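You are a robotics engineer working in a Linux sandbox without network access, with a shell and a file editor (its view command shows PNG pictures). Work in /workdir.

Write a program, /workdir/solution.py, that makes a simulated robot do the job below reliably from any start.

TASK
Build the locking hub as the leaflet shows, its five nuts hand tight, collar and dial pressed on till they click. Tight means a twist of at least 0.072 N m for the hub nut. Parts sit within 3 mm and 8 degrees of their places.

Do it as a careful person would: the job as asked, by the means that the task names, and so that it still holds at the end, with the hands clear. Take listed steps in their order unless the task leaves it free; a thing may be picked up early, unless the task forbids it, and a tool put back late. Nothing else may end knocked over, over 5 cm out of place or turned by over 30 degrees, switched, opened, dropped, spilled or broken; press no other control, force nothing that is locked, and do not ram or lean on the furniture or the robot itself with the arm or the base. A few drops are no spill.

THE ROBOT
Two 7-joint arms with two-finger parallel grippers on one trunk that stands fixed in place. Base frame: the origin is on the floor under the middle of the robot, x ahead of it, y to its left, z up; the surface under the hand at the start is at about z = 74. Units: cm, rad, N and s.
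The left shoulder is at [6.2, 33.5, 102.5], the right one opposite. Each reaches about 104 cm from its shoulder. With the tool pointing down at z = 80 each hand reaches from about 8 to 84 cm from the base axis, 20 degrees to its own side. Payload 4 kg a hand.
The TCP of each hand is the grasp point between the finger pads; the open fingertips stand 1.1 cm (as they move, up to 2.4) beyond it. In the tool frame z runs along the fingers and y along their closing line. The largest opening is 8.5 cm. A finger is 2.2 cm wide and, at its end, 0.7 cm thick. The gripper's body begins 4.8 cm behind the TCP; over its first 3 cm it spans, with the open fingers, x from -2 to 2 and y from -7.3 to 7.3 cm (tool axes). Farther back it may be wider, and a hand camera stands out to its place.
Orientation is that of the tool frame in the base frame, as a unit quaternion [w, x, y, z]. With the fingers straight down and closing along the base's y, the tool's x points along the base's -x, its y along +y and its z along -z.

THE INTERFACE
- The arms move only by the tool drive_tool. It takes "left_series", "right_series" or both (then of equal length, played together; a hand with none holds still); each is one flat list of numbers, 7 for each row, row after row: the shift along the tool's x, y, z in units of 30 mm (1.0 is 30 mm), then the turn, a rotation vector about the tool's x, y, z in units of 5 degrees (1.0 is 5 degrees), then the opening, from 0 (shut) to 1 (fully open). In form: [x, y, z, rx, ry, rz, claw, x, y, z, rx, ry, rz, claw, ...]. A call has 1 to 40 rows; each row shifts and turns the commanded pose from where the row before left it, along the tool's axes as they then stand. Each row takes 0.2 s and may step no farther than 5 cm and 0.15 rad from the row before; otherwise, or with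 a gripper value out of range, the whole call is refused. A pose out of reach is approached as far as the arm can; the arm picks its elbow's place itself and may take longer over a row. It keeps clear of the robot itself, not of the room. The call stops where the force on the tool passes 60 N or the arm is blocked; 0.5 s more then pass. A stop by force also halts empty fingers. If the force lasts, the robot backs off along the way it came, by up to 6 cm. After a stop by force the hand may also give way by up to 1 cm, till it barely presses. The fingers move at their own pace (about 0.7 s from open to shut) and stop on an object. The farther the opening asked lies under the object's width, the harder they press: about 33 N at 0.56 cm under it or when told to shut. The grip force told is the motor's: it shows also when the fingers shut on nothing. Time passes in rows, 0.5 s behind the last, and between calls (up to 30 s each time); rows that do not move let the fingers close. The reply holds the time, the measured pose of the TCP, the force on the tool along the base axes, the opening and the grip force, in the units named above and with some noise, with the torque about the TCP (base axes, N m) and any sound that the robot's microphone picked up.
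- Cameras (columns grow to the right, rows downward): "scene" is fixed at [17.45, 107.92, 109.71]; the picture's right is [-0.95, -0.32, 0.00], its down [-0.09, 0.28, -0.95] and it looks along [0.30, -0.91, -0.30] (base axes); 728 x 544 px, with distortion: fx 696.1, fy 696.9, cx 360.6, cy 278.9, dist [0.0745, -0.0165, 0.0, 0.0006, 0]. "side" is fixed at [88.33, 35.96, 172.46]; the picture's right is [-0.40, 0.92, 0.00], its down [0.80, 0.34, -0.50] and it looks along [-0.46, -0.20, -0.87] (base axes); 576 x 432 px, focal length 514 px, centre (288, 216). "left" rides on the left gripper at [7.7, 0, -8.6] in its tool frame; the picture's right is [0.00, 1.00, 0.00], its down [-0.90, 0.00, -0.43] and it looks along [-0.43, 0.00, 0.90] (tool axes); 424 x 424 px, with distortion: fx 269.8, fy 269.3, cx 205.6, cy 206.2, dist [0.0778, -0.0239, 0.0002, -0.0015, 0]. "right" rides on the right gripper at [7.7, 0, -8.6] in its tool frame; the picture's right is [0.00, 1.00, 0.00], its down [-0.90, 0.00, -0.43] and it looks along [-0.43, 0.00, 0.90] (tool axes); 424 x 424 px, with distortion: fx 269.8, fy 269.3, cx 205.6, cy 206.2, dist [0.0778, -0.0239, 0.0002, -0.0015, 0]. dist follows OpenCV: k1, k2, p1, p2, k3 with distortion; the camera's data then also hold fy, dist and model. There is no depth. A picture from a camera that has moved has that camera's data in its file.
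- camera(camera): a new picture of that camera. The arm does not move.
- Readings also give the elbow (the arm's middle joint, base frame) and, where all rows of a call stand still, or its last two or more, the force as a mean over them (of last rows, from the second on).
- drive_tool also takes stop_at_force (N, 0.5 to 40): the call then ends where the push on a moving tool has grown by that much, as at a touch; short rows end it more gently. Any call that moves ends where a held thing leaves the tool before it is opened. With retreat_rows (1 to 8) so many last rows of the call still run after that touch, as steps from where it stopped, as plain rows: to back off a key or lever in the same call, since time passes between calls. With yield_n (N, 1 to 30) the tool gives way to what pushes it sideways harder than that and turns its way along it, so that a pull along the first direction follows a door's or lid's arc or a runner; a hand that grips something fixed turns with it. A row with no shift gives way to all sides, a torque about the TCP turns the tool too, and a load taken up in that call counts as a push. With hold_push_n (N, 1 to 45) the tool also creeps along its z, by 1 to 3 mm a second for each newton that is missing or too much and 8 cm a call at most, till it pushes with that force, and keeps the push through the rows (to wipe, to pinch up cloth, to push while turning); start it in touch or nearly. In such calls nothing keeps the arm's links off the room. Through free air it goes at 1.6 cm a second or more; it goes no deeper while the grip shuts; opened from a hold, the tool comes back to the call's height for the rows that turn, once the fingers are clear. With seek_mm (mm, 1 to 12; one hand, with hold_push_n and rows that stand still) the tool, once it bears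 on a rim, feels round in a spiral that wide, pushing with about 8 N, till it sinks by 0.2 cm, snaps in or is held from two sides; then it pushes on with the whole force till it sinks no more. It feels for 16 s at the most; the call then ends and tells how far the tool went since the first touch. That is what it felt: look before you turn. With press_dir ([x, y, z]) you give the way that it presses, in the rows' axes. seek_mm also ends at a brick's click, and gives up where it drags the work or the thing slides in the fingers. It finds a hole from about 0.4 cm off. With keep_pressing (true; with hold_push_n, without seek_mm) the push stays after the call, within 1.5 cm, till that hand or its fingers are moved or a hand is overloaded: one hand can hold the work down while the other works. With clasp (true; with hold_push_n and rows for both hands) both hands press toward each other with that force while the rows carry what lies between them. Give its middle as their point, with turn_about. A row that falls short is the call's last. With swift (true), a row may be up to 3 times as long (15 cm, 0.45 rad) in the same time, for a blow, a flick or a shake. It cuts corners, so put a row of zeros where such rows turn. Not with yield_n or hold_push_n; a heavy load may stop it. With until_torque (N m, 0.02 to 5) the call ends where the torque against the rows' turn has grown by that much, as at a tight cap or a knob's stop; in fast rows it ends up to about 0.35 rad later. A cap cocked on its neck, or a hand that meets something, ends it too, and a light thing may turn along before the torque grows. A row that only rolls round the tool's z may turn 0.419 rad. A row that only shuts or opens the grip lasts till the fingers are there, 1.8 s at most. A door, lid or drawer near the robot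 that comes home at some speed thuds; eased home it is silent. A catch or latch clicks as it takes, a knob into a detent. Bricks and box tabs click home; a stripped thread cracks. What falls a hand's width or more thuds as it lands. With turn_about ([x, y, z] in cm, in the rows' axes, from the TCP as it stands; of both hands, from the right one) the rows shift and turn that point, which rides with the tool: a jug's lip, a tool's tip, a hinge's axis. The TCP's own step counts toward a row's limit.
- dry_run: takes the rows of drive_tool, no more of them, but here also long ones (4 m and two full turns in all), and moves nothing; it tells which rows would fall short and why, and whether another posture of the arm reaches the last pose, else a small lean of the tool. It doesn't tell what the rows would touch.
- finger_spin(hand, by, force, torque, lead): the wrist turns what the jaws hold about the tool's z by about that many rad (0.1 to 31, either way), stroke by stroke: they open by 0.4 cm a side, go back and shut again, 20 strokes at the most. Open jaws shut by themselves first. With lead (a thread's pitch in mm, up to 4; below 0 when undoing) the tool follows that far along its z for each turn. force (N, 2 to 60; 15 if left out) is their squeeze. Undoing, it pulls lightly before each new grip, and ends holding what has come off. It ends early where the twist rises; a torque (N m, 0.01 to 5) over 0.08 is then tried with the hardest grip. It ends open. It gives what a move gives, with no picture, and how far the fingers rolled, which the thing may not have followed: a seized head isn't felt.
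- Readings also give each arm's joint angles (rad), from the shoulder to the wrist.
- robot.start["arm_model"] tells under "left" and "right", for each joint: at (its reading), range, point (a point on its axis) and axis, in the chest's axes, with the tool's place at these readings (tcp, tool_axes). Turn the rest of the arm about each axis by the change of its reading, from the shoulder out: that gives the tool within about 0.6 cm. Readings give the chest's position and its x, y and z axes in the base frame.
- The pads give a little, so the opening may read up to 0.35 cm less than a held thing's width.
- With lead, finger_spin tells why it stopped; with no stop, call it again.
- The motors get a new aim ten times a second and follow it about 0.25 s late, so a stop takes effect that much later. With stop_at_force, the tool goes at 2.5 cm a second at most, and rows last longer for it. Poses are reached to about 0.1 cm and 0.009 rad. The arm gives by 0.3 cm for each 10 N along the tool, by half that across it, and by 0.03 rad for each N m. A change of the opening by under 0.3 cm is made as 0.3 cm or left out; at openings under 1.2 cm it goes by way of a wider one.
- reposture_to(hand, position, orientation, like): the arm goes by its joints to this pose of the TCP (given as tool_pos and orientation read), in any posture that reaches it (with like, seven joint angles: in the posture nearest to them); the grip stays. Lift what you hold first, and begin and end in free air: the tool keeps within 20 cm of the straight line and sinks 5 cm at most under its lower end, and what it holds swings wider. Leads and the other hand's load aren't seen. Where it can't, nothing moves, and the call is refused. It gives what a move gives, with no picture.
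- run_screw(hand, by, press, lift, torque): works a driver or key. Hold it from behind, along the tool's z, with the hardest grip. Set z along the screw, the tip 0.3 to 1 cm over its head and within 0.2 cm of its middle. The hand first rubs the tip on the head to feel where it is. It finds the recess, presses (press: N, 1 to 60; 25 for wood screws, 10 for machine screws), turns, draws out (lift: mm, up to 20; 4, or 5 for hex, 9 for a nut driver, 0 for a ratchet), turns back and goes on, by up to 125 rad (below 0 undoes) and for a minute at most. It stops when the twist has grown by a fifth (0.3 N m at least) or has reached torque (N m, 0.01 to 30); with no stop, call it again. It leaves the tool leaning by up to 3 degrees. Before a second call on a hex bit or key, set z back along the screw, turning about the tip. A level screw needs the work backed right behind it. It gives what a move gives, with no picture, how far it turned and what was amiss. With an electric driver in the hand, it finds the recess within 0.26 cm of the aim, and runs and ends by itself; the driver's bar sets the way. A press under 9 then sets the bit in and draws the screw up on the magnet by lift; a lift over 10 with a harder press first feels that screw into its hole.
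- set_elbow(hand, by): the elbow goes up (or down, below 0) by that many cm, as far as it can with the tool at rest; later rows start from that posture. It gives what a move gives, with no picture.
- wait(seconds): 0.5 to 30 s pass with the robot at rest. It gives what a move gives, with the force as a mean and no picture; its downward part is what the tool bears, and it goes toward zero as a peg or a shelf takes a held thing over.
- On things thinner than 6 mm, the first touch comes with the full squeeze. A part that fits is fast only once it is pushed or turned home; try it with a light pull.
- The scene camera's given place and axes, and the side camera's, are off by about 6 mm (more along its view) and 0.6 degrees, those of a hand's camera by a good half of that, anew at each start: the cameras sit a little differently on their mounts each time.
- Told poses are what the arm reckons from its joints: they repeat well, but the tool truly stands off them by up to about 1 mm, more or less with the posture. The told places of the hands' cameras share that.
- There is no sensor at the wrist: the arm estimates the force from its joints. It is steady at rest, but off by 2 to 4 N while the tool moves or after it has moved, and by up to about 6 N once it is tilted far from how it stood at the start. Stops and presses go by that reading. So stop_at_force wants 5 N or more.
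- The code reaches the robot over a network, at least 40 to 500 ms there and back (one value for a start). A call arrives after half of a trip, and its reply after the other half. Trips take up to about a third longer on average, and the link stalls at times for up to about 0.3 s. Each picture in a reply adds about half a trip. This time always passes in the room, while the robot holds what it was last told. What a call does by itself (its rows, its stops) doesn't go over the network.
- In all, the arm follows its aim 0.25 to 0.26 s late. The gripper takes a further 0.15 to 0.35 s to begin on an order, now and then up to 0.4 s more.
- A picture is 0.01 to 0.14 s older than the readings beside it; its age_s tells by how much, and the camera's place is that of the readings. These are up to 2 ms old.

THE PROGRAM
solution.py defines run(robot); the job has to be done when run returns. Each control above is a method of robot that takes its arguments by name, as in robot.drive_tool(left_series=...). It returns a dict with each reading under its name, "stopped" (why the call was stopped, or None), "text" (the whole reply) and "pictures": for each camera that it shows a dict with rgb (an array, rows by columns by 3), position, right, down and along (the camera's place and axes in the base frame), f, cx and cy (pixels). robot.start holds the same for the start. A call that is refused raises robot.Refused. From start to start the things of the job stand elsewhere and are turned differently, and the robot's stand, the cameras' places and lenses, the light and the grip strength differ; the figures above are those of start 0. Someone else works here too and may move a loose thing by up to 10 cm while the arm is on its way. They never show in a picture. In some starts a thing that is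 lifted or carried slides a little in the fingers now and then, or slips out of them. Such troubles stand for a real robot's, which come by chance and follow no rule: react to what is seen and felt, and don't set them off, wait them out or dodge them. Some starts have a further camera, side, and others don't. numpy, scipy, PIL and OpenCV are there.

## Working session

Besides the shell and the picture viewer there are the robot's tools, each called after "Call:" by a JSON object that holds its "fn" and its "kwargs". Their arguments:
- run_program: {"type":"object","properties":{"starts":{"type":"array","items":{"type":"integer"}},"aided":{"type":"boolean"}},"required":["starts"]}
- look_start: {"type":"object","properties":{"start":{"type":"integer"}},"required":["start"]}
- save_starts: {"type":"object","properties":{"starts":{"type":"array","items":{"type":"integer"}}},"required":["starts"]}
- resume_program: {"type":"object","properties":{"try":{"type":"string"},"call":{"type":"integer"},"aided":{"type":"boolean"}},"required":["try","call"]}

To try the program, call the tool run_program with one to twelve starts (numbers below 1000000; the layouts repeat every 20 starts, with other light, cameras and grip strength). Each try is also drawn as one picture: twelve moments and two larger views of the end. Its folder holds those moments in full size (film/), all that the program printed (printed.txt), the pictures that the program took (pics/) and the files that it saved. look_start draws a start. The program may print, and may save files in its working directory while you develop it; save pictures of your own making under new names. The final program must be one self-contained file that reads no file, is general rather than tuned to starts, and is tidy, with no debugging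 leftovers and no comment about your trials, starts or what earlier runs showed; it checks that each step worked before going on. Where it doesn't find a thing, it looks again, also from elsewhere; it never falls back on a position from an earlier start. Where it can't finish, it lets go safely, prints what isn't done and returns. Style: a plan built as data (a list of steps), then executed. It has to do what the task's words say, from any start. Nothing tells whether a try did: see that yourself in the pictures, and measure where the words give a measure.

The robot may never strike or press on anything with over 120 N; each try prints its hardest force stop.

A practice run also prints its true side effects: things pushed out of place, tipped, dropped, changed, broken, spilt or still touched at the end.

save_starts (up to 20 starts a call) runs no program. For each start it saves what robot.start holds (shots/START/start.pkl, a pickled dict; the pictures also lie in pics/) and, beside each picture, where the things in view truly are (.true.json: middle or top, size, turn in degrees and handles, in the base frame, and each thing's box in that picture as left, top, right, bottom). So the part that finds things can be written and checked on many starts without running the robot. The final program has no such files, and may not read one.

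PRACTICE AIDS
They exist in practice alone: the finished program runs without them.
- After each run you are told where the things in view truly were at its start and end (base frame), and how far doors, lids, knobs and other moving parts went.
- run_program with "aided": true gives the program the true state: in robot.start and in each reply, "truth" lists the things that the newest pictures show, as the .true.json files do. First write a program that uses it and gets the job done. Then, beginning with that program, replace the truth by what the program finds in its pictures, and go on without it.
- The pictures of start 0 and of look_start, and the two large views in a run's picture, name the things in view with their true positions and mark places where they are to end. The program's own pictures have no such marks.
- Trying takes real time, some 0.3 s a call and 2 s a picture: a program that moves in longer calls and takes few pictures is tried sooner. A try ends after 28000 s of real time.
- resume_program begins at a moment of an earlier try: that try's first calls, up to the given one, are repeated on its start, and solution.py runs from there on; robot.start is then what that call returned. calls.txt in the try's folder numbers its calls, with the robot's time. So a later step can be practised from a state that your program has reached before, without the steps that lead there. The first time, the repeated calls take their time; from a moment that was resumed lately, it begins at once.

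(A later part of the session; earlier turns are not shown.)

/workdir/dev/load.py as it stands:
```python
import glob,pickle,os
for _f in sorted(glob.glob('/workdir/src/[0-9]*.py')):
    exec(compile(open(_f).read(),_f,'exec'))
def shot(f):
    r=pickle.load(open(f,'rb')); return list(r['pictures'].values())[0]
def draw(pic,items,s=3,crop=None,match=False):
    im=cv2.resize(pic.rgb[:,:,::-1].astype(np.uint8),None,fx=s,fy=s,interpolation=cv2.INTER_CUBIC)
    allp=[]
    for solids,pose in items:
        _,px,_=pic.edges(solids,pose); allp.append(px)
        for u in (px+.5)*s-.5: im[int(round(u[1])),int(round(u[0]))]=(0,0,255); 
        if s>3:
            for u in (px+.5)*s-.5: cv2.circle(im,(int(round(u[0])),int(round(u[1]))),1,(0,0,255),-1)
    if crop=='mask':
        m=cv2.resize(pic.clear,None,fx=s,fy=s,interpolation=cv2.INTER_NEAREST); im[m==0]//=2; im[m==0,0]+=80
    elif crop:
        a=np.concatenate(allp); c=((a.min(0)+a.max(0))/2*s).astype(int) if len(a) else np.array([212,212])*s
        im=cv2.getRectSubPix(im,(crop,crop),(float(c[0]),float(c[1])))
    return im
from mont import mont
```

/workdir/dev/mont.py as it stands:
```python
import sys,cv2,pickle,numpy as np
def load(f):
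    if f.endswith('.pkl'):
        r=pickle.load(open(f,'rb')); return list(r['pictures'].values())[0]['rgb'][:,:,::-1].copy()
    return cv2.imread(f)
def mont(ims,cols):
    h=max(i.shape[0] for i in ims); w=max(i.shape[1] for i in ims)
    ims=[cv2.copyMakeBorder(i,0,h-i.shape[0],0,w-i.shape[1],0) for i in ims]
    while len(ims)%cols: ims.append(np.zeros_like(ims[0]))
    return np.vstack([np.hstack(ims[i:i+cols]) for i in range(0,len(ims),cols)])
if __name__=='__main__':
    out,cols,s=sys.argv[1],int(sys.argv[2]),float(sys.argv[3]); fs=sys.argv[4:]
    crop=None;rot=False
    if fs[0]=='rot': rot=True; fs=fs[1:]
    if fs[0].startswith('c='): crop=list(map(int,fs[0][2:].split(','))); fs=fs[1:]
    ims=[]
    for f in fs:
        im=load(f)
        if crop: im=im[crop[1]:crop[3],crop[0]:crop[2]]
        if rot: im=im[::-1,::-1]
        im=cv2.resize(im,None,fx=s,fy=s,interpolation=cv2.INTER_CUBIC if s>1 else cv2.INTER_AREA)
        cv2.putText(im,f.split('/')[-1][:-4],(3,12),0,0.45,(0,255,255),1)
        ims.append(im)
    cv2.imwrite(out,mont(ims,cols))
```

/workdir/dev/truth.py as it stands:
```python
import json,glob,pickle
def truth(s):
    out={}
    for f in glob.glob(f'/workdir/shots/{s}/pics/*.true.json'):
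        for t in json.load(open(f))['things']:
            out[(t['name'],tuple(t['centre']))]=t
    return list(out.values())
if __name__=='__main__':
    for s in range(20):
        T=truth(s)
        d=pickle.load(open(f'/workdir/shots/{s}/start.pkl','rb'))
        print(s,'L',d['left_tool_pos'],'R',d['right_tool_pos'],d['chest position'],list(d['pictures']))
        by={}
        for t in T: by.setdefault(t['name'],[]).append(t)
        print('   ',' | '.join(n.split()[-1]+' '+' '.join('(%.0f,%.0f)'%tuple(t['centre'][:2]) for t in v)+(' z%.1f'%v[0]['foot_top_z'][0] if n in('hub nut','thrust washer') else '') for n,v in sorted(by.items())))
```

View /workdir/start0/pics/000_side.png

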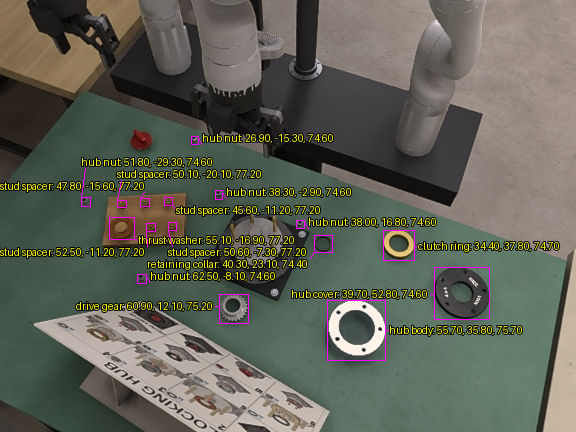

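View /workdir/start0/pics/000_scene.png

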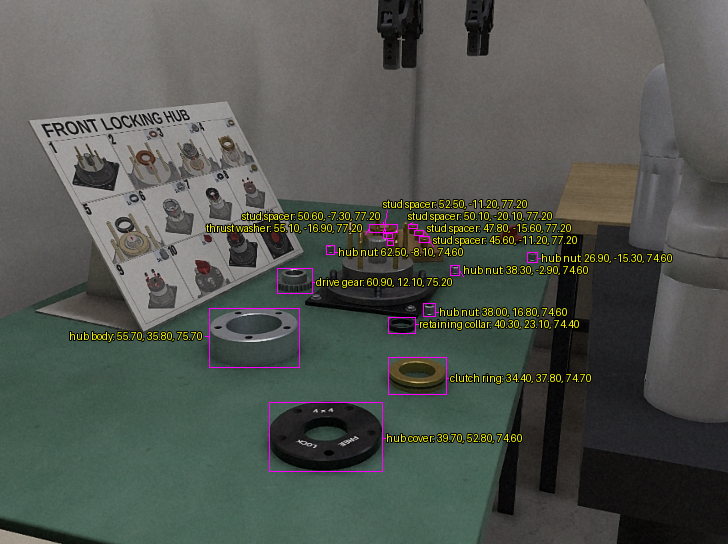

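```bash
cd /workdir; cat dev/dims.py; cat dev/dims2.py; cat dev/dims3.py; cat dev/e5.py; cd dev; python -c "
from truth import truth
for t in truth(0): print(t)
"
```

```text
from load import *
np.set_printoptions(suppress=True,linewidth=160,precision=4)
import copy
from scipy.optimize import least_squares
def quatR(q): return Rotation.from_quat([q[1],q[2],q[3],q[0]]).as_matrix()
def getpic(f,h,mount,variant=0):
    r=pickle.load(open(f,'rb')); sh=dict(r['pictures'][h]); rd=r['reading']
    if variant:
        R=np.stack([sh['right'],sh['down'],sh['along']],1)@CAMERA_AXES.T if variant==1 else quatR(rd[h+'_orientation'])
        sh['position']=np.array(rd[h+'_tool_pos'])+R@CAMERA_PLACE; sh['right'],sh['down'],sh['along']=(R@CAMERA_AXES).T
    return Picture(sh,mount,rd[h+'_finger_gap'])
def fitdims(model,D,sets,freed,pose_spread,mount_spread,iters=4,reach=1.5,verbose=True):
    """sets: list of [pics,pose]. Dimension Jacobians by re-projecting matched edges on perturbed models."""
    for it in range(iters):
        H=np.zeros((len(freed),)*2); g=np.zeros(len(freed)); rms=[]
        for st in sets:
            pics,pose=st[:2]
            pose,share=fit(pics,model(D),pose,pose_spread,mount_spread,reaches=(reach,reach)); st[1]=pose
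            Js=[];rs=[];ws=[]
            for p in pics:
                pts,found,nr,w=p.match(model(D),pose,reach)
                if len(pts)==0: continue
                x0=np.r_[pose,p.mount]
                f=lambda x,P=pts:((p.project(to_world(x[:6],P),x[6:])-found)*nr).sum(1)
                r=f(x0); sp=np.r_[pose_spread,np.zeros(6) if mount_spread is None else mount_spread]; fr=np.flatnonzero(sp)
                J=[(f(x0+1e-4*np.eye(12)[k])-r)/1e-4 for k in fr]
                eye=to_local(pose,p.camera()[0]); spc=2*length(eye)/p.focal[0]
                allp=lambda D:np.concatenate([a for s in model(D) for a,_ in s.outline(eye,spc)])
                A=allp(D)
                from scipy.spatial import cKDTree
                idx=cKDTree(A).query(pts)[1]
                for n in freed:
                    for e in (1e-5,-1e-5):
                        B=allp({**D,n:D[n]+e})
                        if len(B)==len(A): break
                    J.append((f(x0,B[idx])-r)/e)
                Js.append(np.stack(J,1));rs.append(r);ws.append(w/(1+(r/0.45)**2))
            J=np.vstack(Js);r=np.concatenate(rs);w=np.concatenate(ws)*0.3
            N=J.T@(J*w[:,None]);b=J.T@(w*r);k=len(fr);N[:k,:k]+=np.diag(sp[fr]**-2.)
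            S=np.linalg.solve(N[:k,:k],N[:k,k:]); H+=N[k:,k:]-N[k:,:k]@S; g+=b[k:]
            rms.append((round(share,2),round(float(np.sqrt((w*r*r).sum()/w.sum())),3)))
        d=-np.linalg.solve(H+np.eye(len(g))*25,g)
        for n,v in zip(freed,d): D[n]+=v
    if verbose: print({k:round(float(v),3) for k,v in D.items()},rms)
    return D
def hubmodel(D):
    S=[Block(rectangle(D['ph'],D['ph']),0,D['pz'],'t'),Tube(D['dr'],D['pz'],D['dz'],edges='t'),Tube(D['fr'],D['dz'],D['fz'],edges='t'),Tube(D['hr'],D['fz'],D['hz'],edges='t')]
    for k in range(5):
        a=k*2*np.pi/5
        S+=[Tube(D['sr'],D['fz'],D['sz']-0.15,at=polar(D['sc'],a),edges='bs'),Tube(D['tr'],D['sz']-0.15,D['sz'],at=polar(D['sc'],a),edges='t'),Tube(D['wr'],D['dz'],D['wz'],at=polar(D['wc'],a+np.pi),edges='t')]
    for c in rectangle(D['bc'],D['bc']): S.append(Tube(D['br'],D['pz'],D['bz'],at=c,edges='t'))
    return S
if __name__=='__main__':
  import sys,time
  D=dict(ph=8.45,pz=0.9,dr=7.8,dz=2.0,fr=5.4,fz=5.0,hr=1.35,hz=9.3,sr=0.37,sc=4.36,sz=11.35,tr=0.27,wr=0.5,wz=4.5,wc=6.9,bc=7.25,br=0.75,bz=1.0)
  variant=int(sys.argv[1]); sets=[]
  MS=[.4,.4,.4,.007,.007,.007]
  for s in (0,20,40):
    for h in('left','right'):
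        m=np.zeros(6); pics=[getpic(f'../runs/006_start{s}/{h}hub{k}.pkl',h,m,variant) for k in range(9)]
        t=time.time()
        # initial mount from per-picture fits
        P=[]
        for p in pics:
            q,sc=scan(p,hubmodel(D),make_pose((47.5,11)),1.2,0.12); q,sh=fit([p],hubmodel(D),q,[1,1,1,0,0,.1]); P.append(q)
        A=np.vstack([np.c_[np.eye(3),-p.told_axes] for p in pics]+[np.array([[0,0,1,0,0,0]])*100]); b=np.r_[np.concatenate([q[:3] for q in P]),7400]
        x=np.linalg.lstsq(A,b,rcond=None)[0]; m[:3]=x[3:]
        pose,sh=fit(pics,hubmodel(D),make_pose(x[:2]),[1,1,0,0,0,.1],MS)
        pass
        sets.append([pics,pose])
  D=fitdims(hubmodel,D,sets,[k for k in D if k!="fz"],[1,1,0,0,0,.1],MS,iters=8)
  for pics,pose in sets:
    print(np.round(pose,3),np.round(pics[0].mount,4),'per-pic sd',np.round(np.std([fit([p],hubmodel(D),pose,[1,1,1,0,0,.1],reaches=(1.5,1.5))[0] for p in pics],0)[[0,1,2,5]],3))
  pickle.dump((D,[(p,s[0].mount) for s,p in sets]),open(f'hubfit{variant}.pkl','wb'))
  cv2.imwrite('a.png',mont([draw(sets[i][0][k],[(hubmodel(D),sets[i][1])],3.5,900) for i,k in((0,1),(3,8))],2))
from dims import *
D0,fits=pickle.load(open('hubfit1.pkl','rb'))
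M={(s,h):fits[i*2+j][1] for i,s in enumerate((0,20,40)) for j,h in enumerate(('left','right'))}
five=lambda r:[polar(r,k*2*np.pi/5) for k in range(5)]
hexa=lambda af:polar(af/np.sqrt(3),np.arange(6)*np.pi/3)
spec=dict(
 gear=('left',(60.9,12.1),0,2,dict(tr=2.65,tz=1.0,r=1.95,b=1.48,h=2.4),['r','b'],lambda D:[Tube(D['tr'],0,D['tz'],edges=''),Tube(D['r'],D['tz'],D['h'],D['b'],edges='tib')],0),
 body=('left',(55.7,35.8),np.radians(180),4,dict(r=5.4,b=3.45,h=3.4,c=4.4,hr=0.45),['r','b','c','hr'],lambda D:[Tube(D['r'],0,D['h'],D['b'],edges='tib')]+[Tube(D['hr'],D['h'],D['h'],at=a,edges='t') for a in five(D['c'])],.1),
 cover=('left',(39.7,52.8),np.radians(25+18),4,dict(r=5.4,b=2.2,h=1.2,c=4.4,hr=0.45),['r','b','c','hr'],lambda D:[Tube(D['r'],0,D['h'],D['b'],edges='tibj')]+[Tube(D['hr'],D['h'],D['h'],at=a,edges='t') for a in five(D['c'])],.1),
 ring=('left',(34.4,37.8),0,4,dict(r=3.2,b=2.05,h=1.4),['r','b'],lambda D:[Tube(D['r'],0,D['h'],D['b'],edges='tibj')],0),
 collar=('left',(40.3,23.1),0,2,dict(r=1.9,b=1.45,h=0.8),['r','b'],lambda D:[Tube(D['r'],0,D['h'],D['b'],edges='tibj')],0),
 nut=('right',(51.8,-29.3),0,4,dict(r=0.8,fz=0.2,af=1.3,b=0.42,h=1.3),['r','fz','af','b','h'],lambda D:[Tube(D['r'],0,D['fz'],edges='b'),Block(hexa(D['af']),D['fz'],D['h'],'ts'),Tube(D['b'],D['h'],D['h'],edges='t')],.2),
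 dial=('right',(32,-27.5),0,5,dict(r=2.45,z0=0.6,z1=1.1,l=2.2,w=0.5,h=3.0),['r','z1','l','w','h'],lambda D:[Tube(D['r'],D['z0'],D['z1'],edges='t'),Block(rectangle(D['l'],D['w']),D['z1'],D['h'],'ts')],.2))
ims=[]
for n,(h,xy,yaw,k,D,fr,model,ys) in spec.items():
    sets=[]
    for s in (0,20,40):
        pics=[getpic(f'../runs/006_start{s}/{n}{i}.pkl',h,M[s,h],1) for i in range(k)]
        yaws=dict(nut=np.arange(0,1.04,.13),dial=np.arange(0,3.14,.1),cover=np.arange(0,1.25,.05)).get(n,(0.,))
        q,sc=scan(pics[0],model(D),make_pose(xy,74,yaw),1.2 if n=='dial' else .4,0.08,yaws)
        q,sh=fit(pics,model(D),q,[1,1,0.2 if n not in('dial','nut') else 0,0,0,ys]); sets.append([pics,q])
    print(n); D=fitdims(model,D,sets,fr,[1,1,0.2 if n not in('dial','nut') else 0,0,0,ys],None,iters=10,reach=2)
    print([np.round(q[[0,1,2,5]],2) for _,q in sets])
    ims.append(draw(sets[1][0][0],[(model(D),sets[1][1])],3.2 if n in('body','cover') else 5,560))
    if n in('dial','nut'): ims.append(draw(sets[1][0][3],[(model(D),sets[1][1])],5,560))
cv2.imwrite('a.png',mont(ims,3))
from dims import *
D0,fits=pickle.load(open('hubfit1.pkl','rb'))
M={(s,h):fits[i*2+j][1] for i,s in enumerate((0,20,40)) for j,h in enumerate(('left','right'))}
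def model(D):
    S=[Block([(D['x1'],D['y1']),(D['x0'],D['y1']),(D['x0'],D['y0']),(D['x1'],D['y0'])],0,D['h'],'tb')]
    for a in [(-5,0),(0,0),(5,0),(-6.2,6.2),(-1.8,6.2)]:
        S+=[Tube(0.65,D['h'],3.0,at=a,edges=''),Tube(D['sr'],3.0,3.5,D['sb'],at=a,edges='tib'),Tube(D['pr'],3.0,D['pz'],at=a,edges='t')]
    a=(4.4,6.0)
    S+=[Tube(D['wr'],3.0,3.4,D['wb'],at=a,edges='tib'),Tube(D['qr'],3.0,D['qz'],at=a,edges='t')]
    return S
D=dict(x0=-8,x1=8,y0=-2.6,y1=8.6,h=1.5,sr=.85,sb=.45,pr=.3,pz=3.5,wr=2.6,wb=1.48,qr=1.3,qz=3.4)
sets=[]
for s in (0,20,40):
    pics=[getpic(f'../runs/006_start{s}/rack{i}.pkl','right',M[s,'right'],1) for i in range(4)]
    q,sh=fit(pics,model(D)[1:],make_pose((47.8,-15.6),73.8,np.radians(-63)),[1,1,0.2,0,0,.1]); sets.append([pics,q])
D=fitdims(model,D,sets,['x0','x1','y0','y1','h'],[.01,.01,0.01,0,0,.001],None,iters=6,reach=10)
D=fitdims(model,D,sets,list(D),[1,1,0.2,0,0,.1],None,iters=10,reach=2)
print([np.round(q[[0,1,2,5]],3) for _,q in sets])
cv2.imwrite('a.png',mont([draw(sets[1][0][k],[(model(D),sets[1][1])],3.1,900) for k in (0,3)],2))
def run(robot):
    L=Arm(robot,'left'); R=Arm(robot,'right')
    pickle.dump(robot.start,open('start.pkl','wb'))
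    H=np.array([47.5,11.0])
    def hub(A,sg):
        for k,(yaw,z,back) in enumerate([(0,100,0),(0,89.5,0),(0.8,89.5,0),(1.6,89.5,0),(2.4,89.5,0),(3.1,89.5,0),(3.1,100,0),(1.6,92,4),(0,89,5)]):
            p=H-back*np.array([np.cos(sg*yaw),np.sin(sg*yaw)])
            if k==7: A.go([*p,z+3],down(sg*2.3))
            A.go([*p,z],down(sg*yaw)); A.pic(A.name+'hub%d'%k)
    def part(A,name,x,y,z,sg,yaws=(0,1.5)):
        A.go([A.p[0],A.p[1],92]); A.go([x,y,92],down(sg*yaws[0]))
        k=0
        for yaw in yaws:
            for back,dz in ((0,0),(6,-1)) :
                p=np.array([x,y])-back*np.array([np.cos(sg*yaw),np.sin(sg*yaw)])
                A.go([*p,z+dz],down(sg*yaw)); A.pic('%s%d'%(name,k)); k+=1
    hub(L,1)
    part(L,'gear',60.9,12.1,89,1,(1.0,))
    part(L,'body',55.7,35.8,84,1)
    part(L,'cover',39.7,52.8,81,1)
    part(L,'ring',34.4,37.8,80,1)
    part(L,'collar',40.3,23.1,80,1,(-0.3,))
    L.go([40,40,100],down(0))
    hub(R,-1)
    part(R,'rack',50.5,-14,83,-1,(0,0.7))
    part(R,'nut',51.8,-29.3,79.5,-1,(0,0.7))
    part(R,'dial',32,-28,82,-1)
    R.go([32+4,-28,80],down(0,-0.5)); R.go([32-2,-28,79],down(0,-0.7)); R.pic('dial4')
    R.go([40,-30,100],down(0))
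{'name': 'thrust washer', 'centre': [55.1, -16.9, 77.2], 'size': [5.2, 5.2, 0.4], 'yaw': -63.0, 'tilt': 0, 'foot_top_z': [77.0, 77.4], 'box': [25, 185, 62, 216]}
{'name': 'drive gear', 'centre': [60.9, 12.1, 75.2], 'size': [5.6, 5.6, 2.4], 'yaw': -173.0, 'tilt': 0, 'foot_top_z': [74.0, 76.4], 'box': [210, 209, 241, 239]}
{'name': 'clutch ring', 'centre': [34.4, 37.8, 74.7], 'size': [6.4, 6.4, 1.4], 'yaw': 159.0, 'tilt': 0, 'foot_top_z': [74.0, 75.4], 'box': [400, 21, 429, 77]}
{'name': 'hub body', 'centre': [55.7, 35.8, 75.7], 'size': [10.7, 10.8, 3.4], 'yaw': 162.0, 'tilt': 0, 'foot_top_z': [74.0, 77.4], 'box': [334, 166, 416, 234]}
{'name': 'hub cover', 'centre': [39.7, 52.8, 74.6], 'size': [10.7, 10.8, 1.2], 'yaw': 25.0, 'tilt': 0, 'foot_top_z': [74.0, 75.2]}
{'name': 'stud spacer', 'centre': [45.6, -11.2, 77.2], 'size': [1.7, 1.6, 0.5], 'yaw': -63.0, 'tilt': 0, 'foot_top_z': [77.0, 77.5], 'box': [59, 133, 74, 146]}
{'name': 'stud spacer', 'centre': [47.8, -15.6, 77.2], 'size': [1.7, 1.6, 0.5], 'yaw': -63.0, 'tilt': 0, 'foot_top_z': [77.0, 77.5], 'box': [31, 149, 46, 161]}
{'name': 'stud spacer', 'centre': [50.1, -20.1, 77.2], 'size': [1.7, 1.6, 0.5], 'yaw': -63.0, 'tilt': 0, 'foot_top_z': [77.0, 77.5], 'box': [3, 164, 18, 176]}
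{'name': 'stud spacer', 'centre': [50.6, -7.3, 77.2], 'size': [1.7, 1.6, 0.5], 'yaw': -63.0, 'tilt': 0, 'foot_top_z': [77.0, 77.5], 'box': [95, 168, 107, 179]}
{'name': 'stud spacer', 'centre': [52.5, -11.2, 77.2], 'size': [1.7, 1.6, 0.5], 'yaw': -63.0, 'tilt': 0, 'foot_top_z': [77.0, 77.5], 'box': [70, 180, 84, 192]}
{'name': 'retaining collar', 'centre': [40.3, 23.1, 74.4], 'size': [3.8, 3.8, 0.8], 'yaw': -145.0, 'tilt': 0, 'foot_top_z': [74.0, 74.8], 'box': [293, 85, 322, 114]}
{'name': 'hub nut', 'centre': [38.3, -2.9, 74.6], 'size': [1.6, 1.5, 1.3], 'yaw': 174.0, 'tilt': 0, 'foot_top_z': [74.0, 75.3], 'box': [117, 77, 131, 90]}
{'name': 'hub nut', 'centre': [26.9, -15.3, 74.6], 'size': [1.6, 1.5, 1.3], 'yaw': 177.0, 'tilt': 0, 'foot_top_z': [74.0, 75.3]}
{'name': 'hub nut', 'centre': [62.5, -8.1, 74.6], 'size': [1.6, 1.5, 1.3], 'yaw': 95.0, 'tilt': 0, 'foot_top_z': [74.0, 75.3], 'box': [108, 227, 119, 238]}
{'name': 'hub nut', 'centre': [38.0, 16.8, 74.6], 'size': [1.6, 1.5, 1.3], 'yaw': -98.0, 'tilt': 0, 'foot_top_z': [74.0, 75.3], 'box': [258, 75, 271, 89]}
{'name': 'hub nut', 'centre': [51.8, -29.3, 74.6], 'size': [1.6, 1.5, 1.3], 'yaw': 157.0, 'tilt': 0, 'foot_top_z': [74.0, 75.3]}
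```

```bash
cd /workdir/dev; python mont.py a.png 3 1.2 ../runs/006_start0/lefthub1.pkl ../runs/006_start0/lefthub8.pkl ../runs/006_start0/rack0.pkl ../runs/006_start0/nut0.pkl ../runs/006_start0/dial4.pkl ../runs/006_start0/body0.pkl; python mont.py b.png 3 1.1 ../runs/005_start23/s[0-5].pkl; ls ../runs/002_start0 ../runs/003_start0
```

```text
../runs/002_start0:
a0.pkl
calls.txt
film
film.png
hub0.pkl
hub1.pkl
hub2.pkl
hub3.pkl
leaf0.pkl
leaf1.pkl
leaf2.pkl
leafb0.pkl
leafb1.pkl
leafb2.pkl
part0.pkl
part1.pkl
part2.pkl
part3.pkl
part4.pkl
pics
printed.txt
rpart0.pkl
rpart1.pkl
rpart2.pkl
rpart3.pkl
solution.py

../runs/003_start0:
calls.txt
film
film.png
leaf0.pkl
leaf1.pkl
leaf2.pkl
leaf3.pkl
leaf4.pkl
pics
printed.txt
solution.py
```

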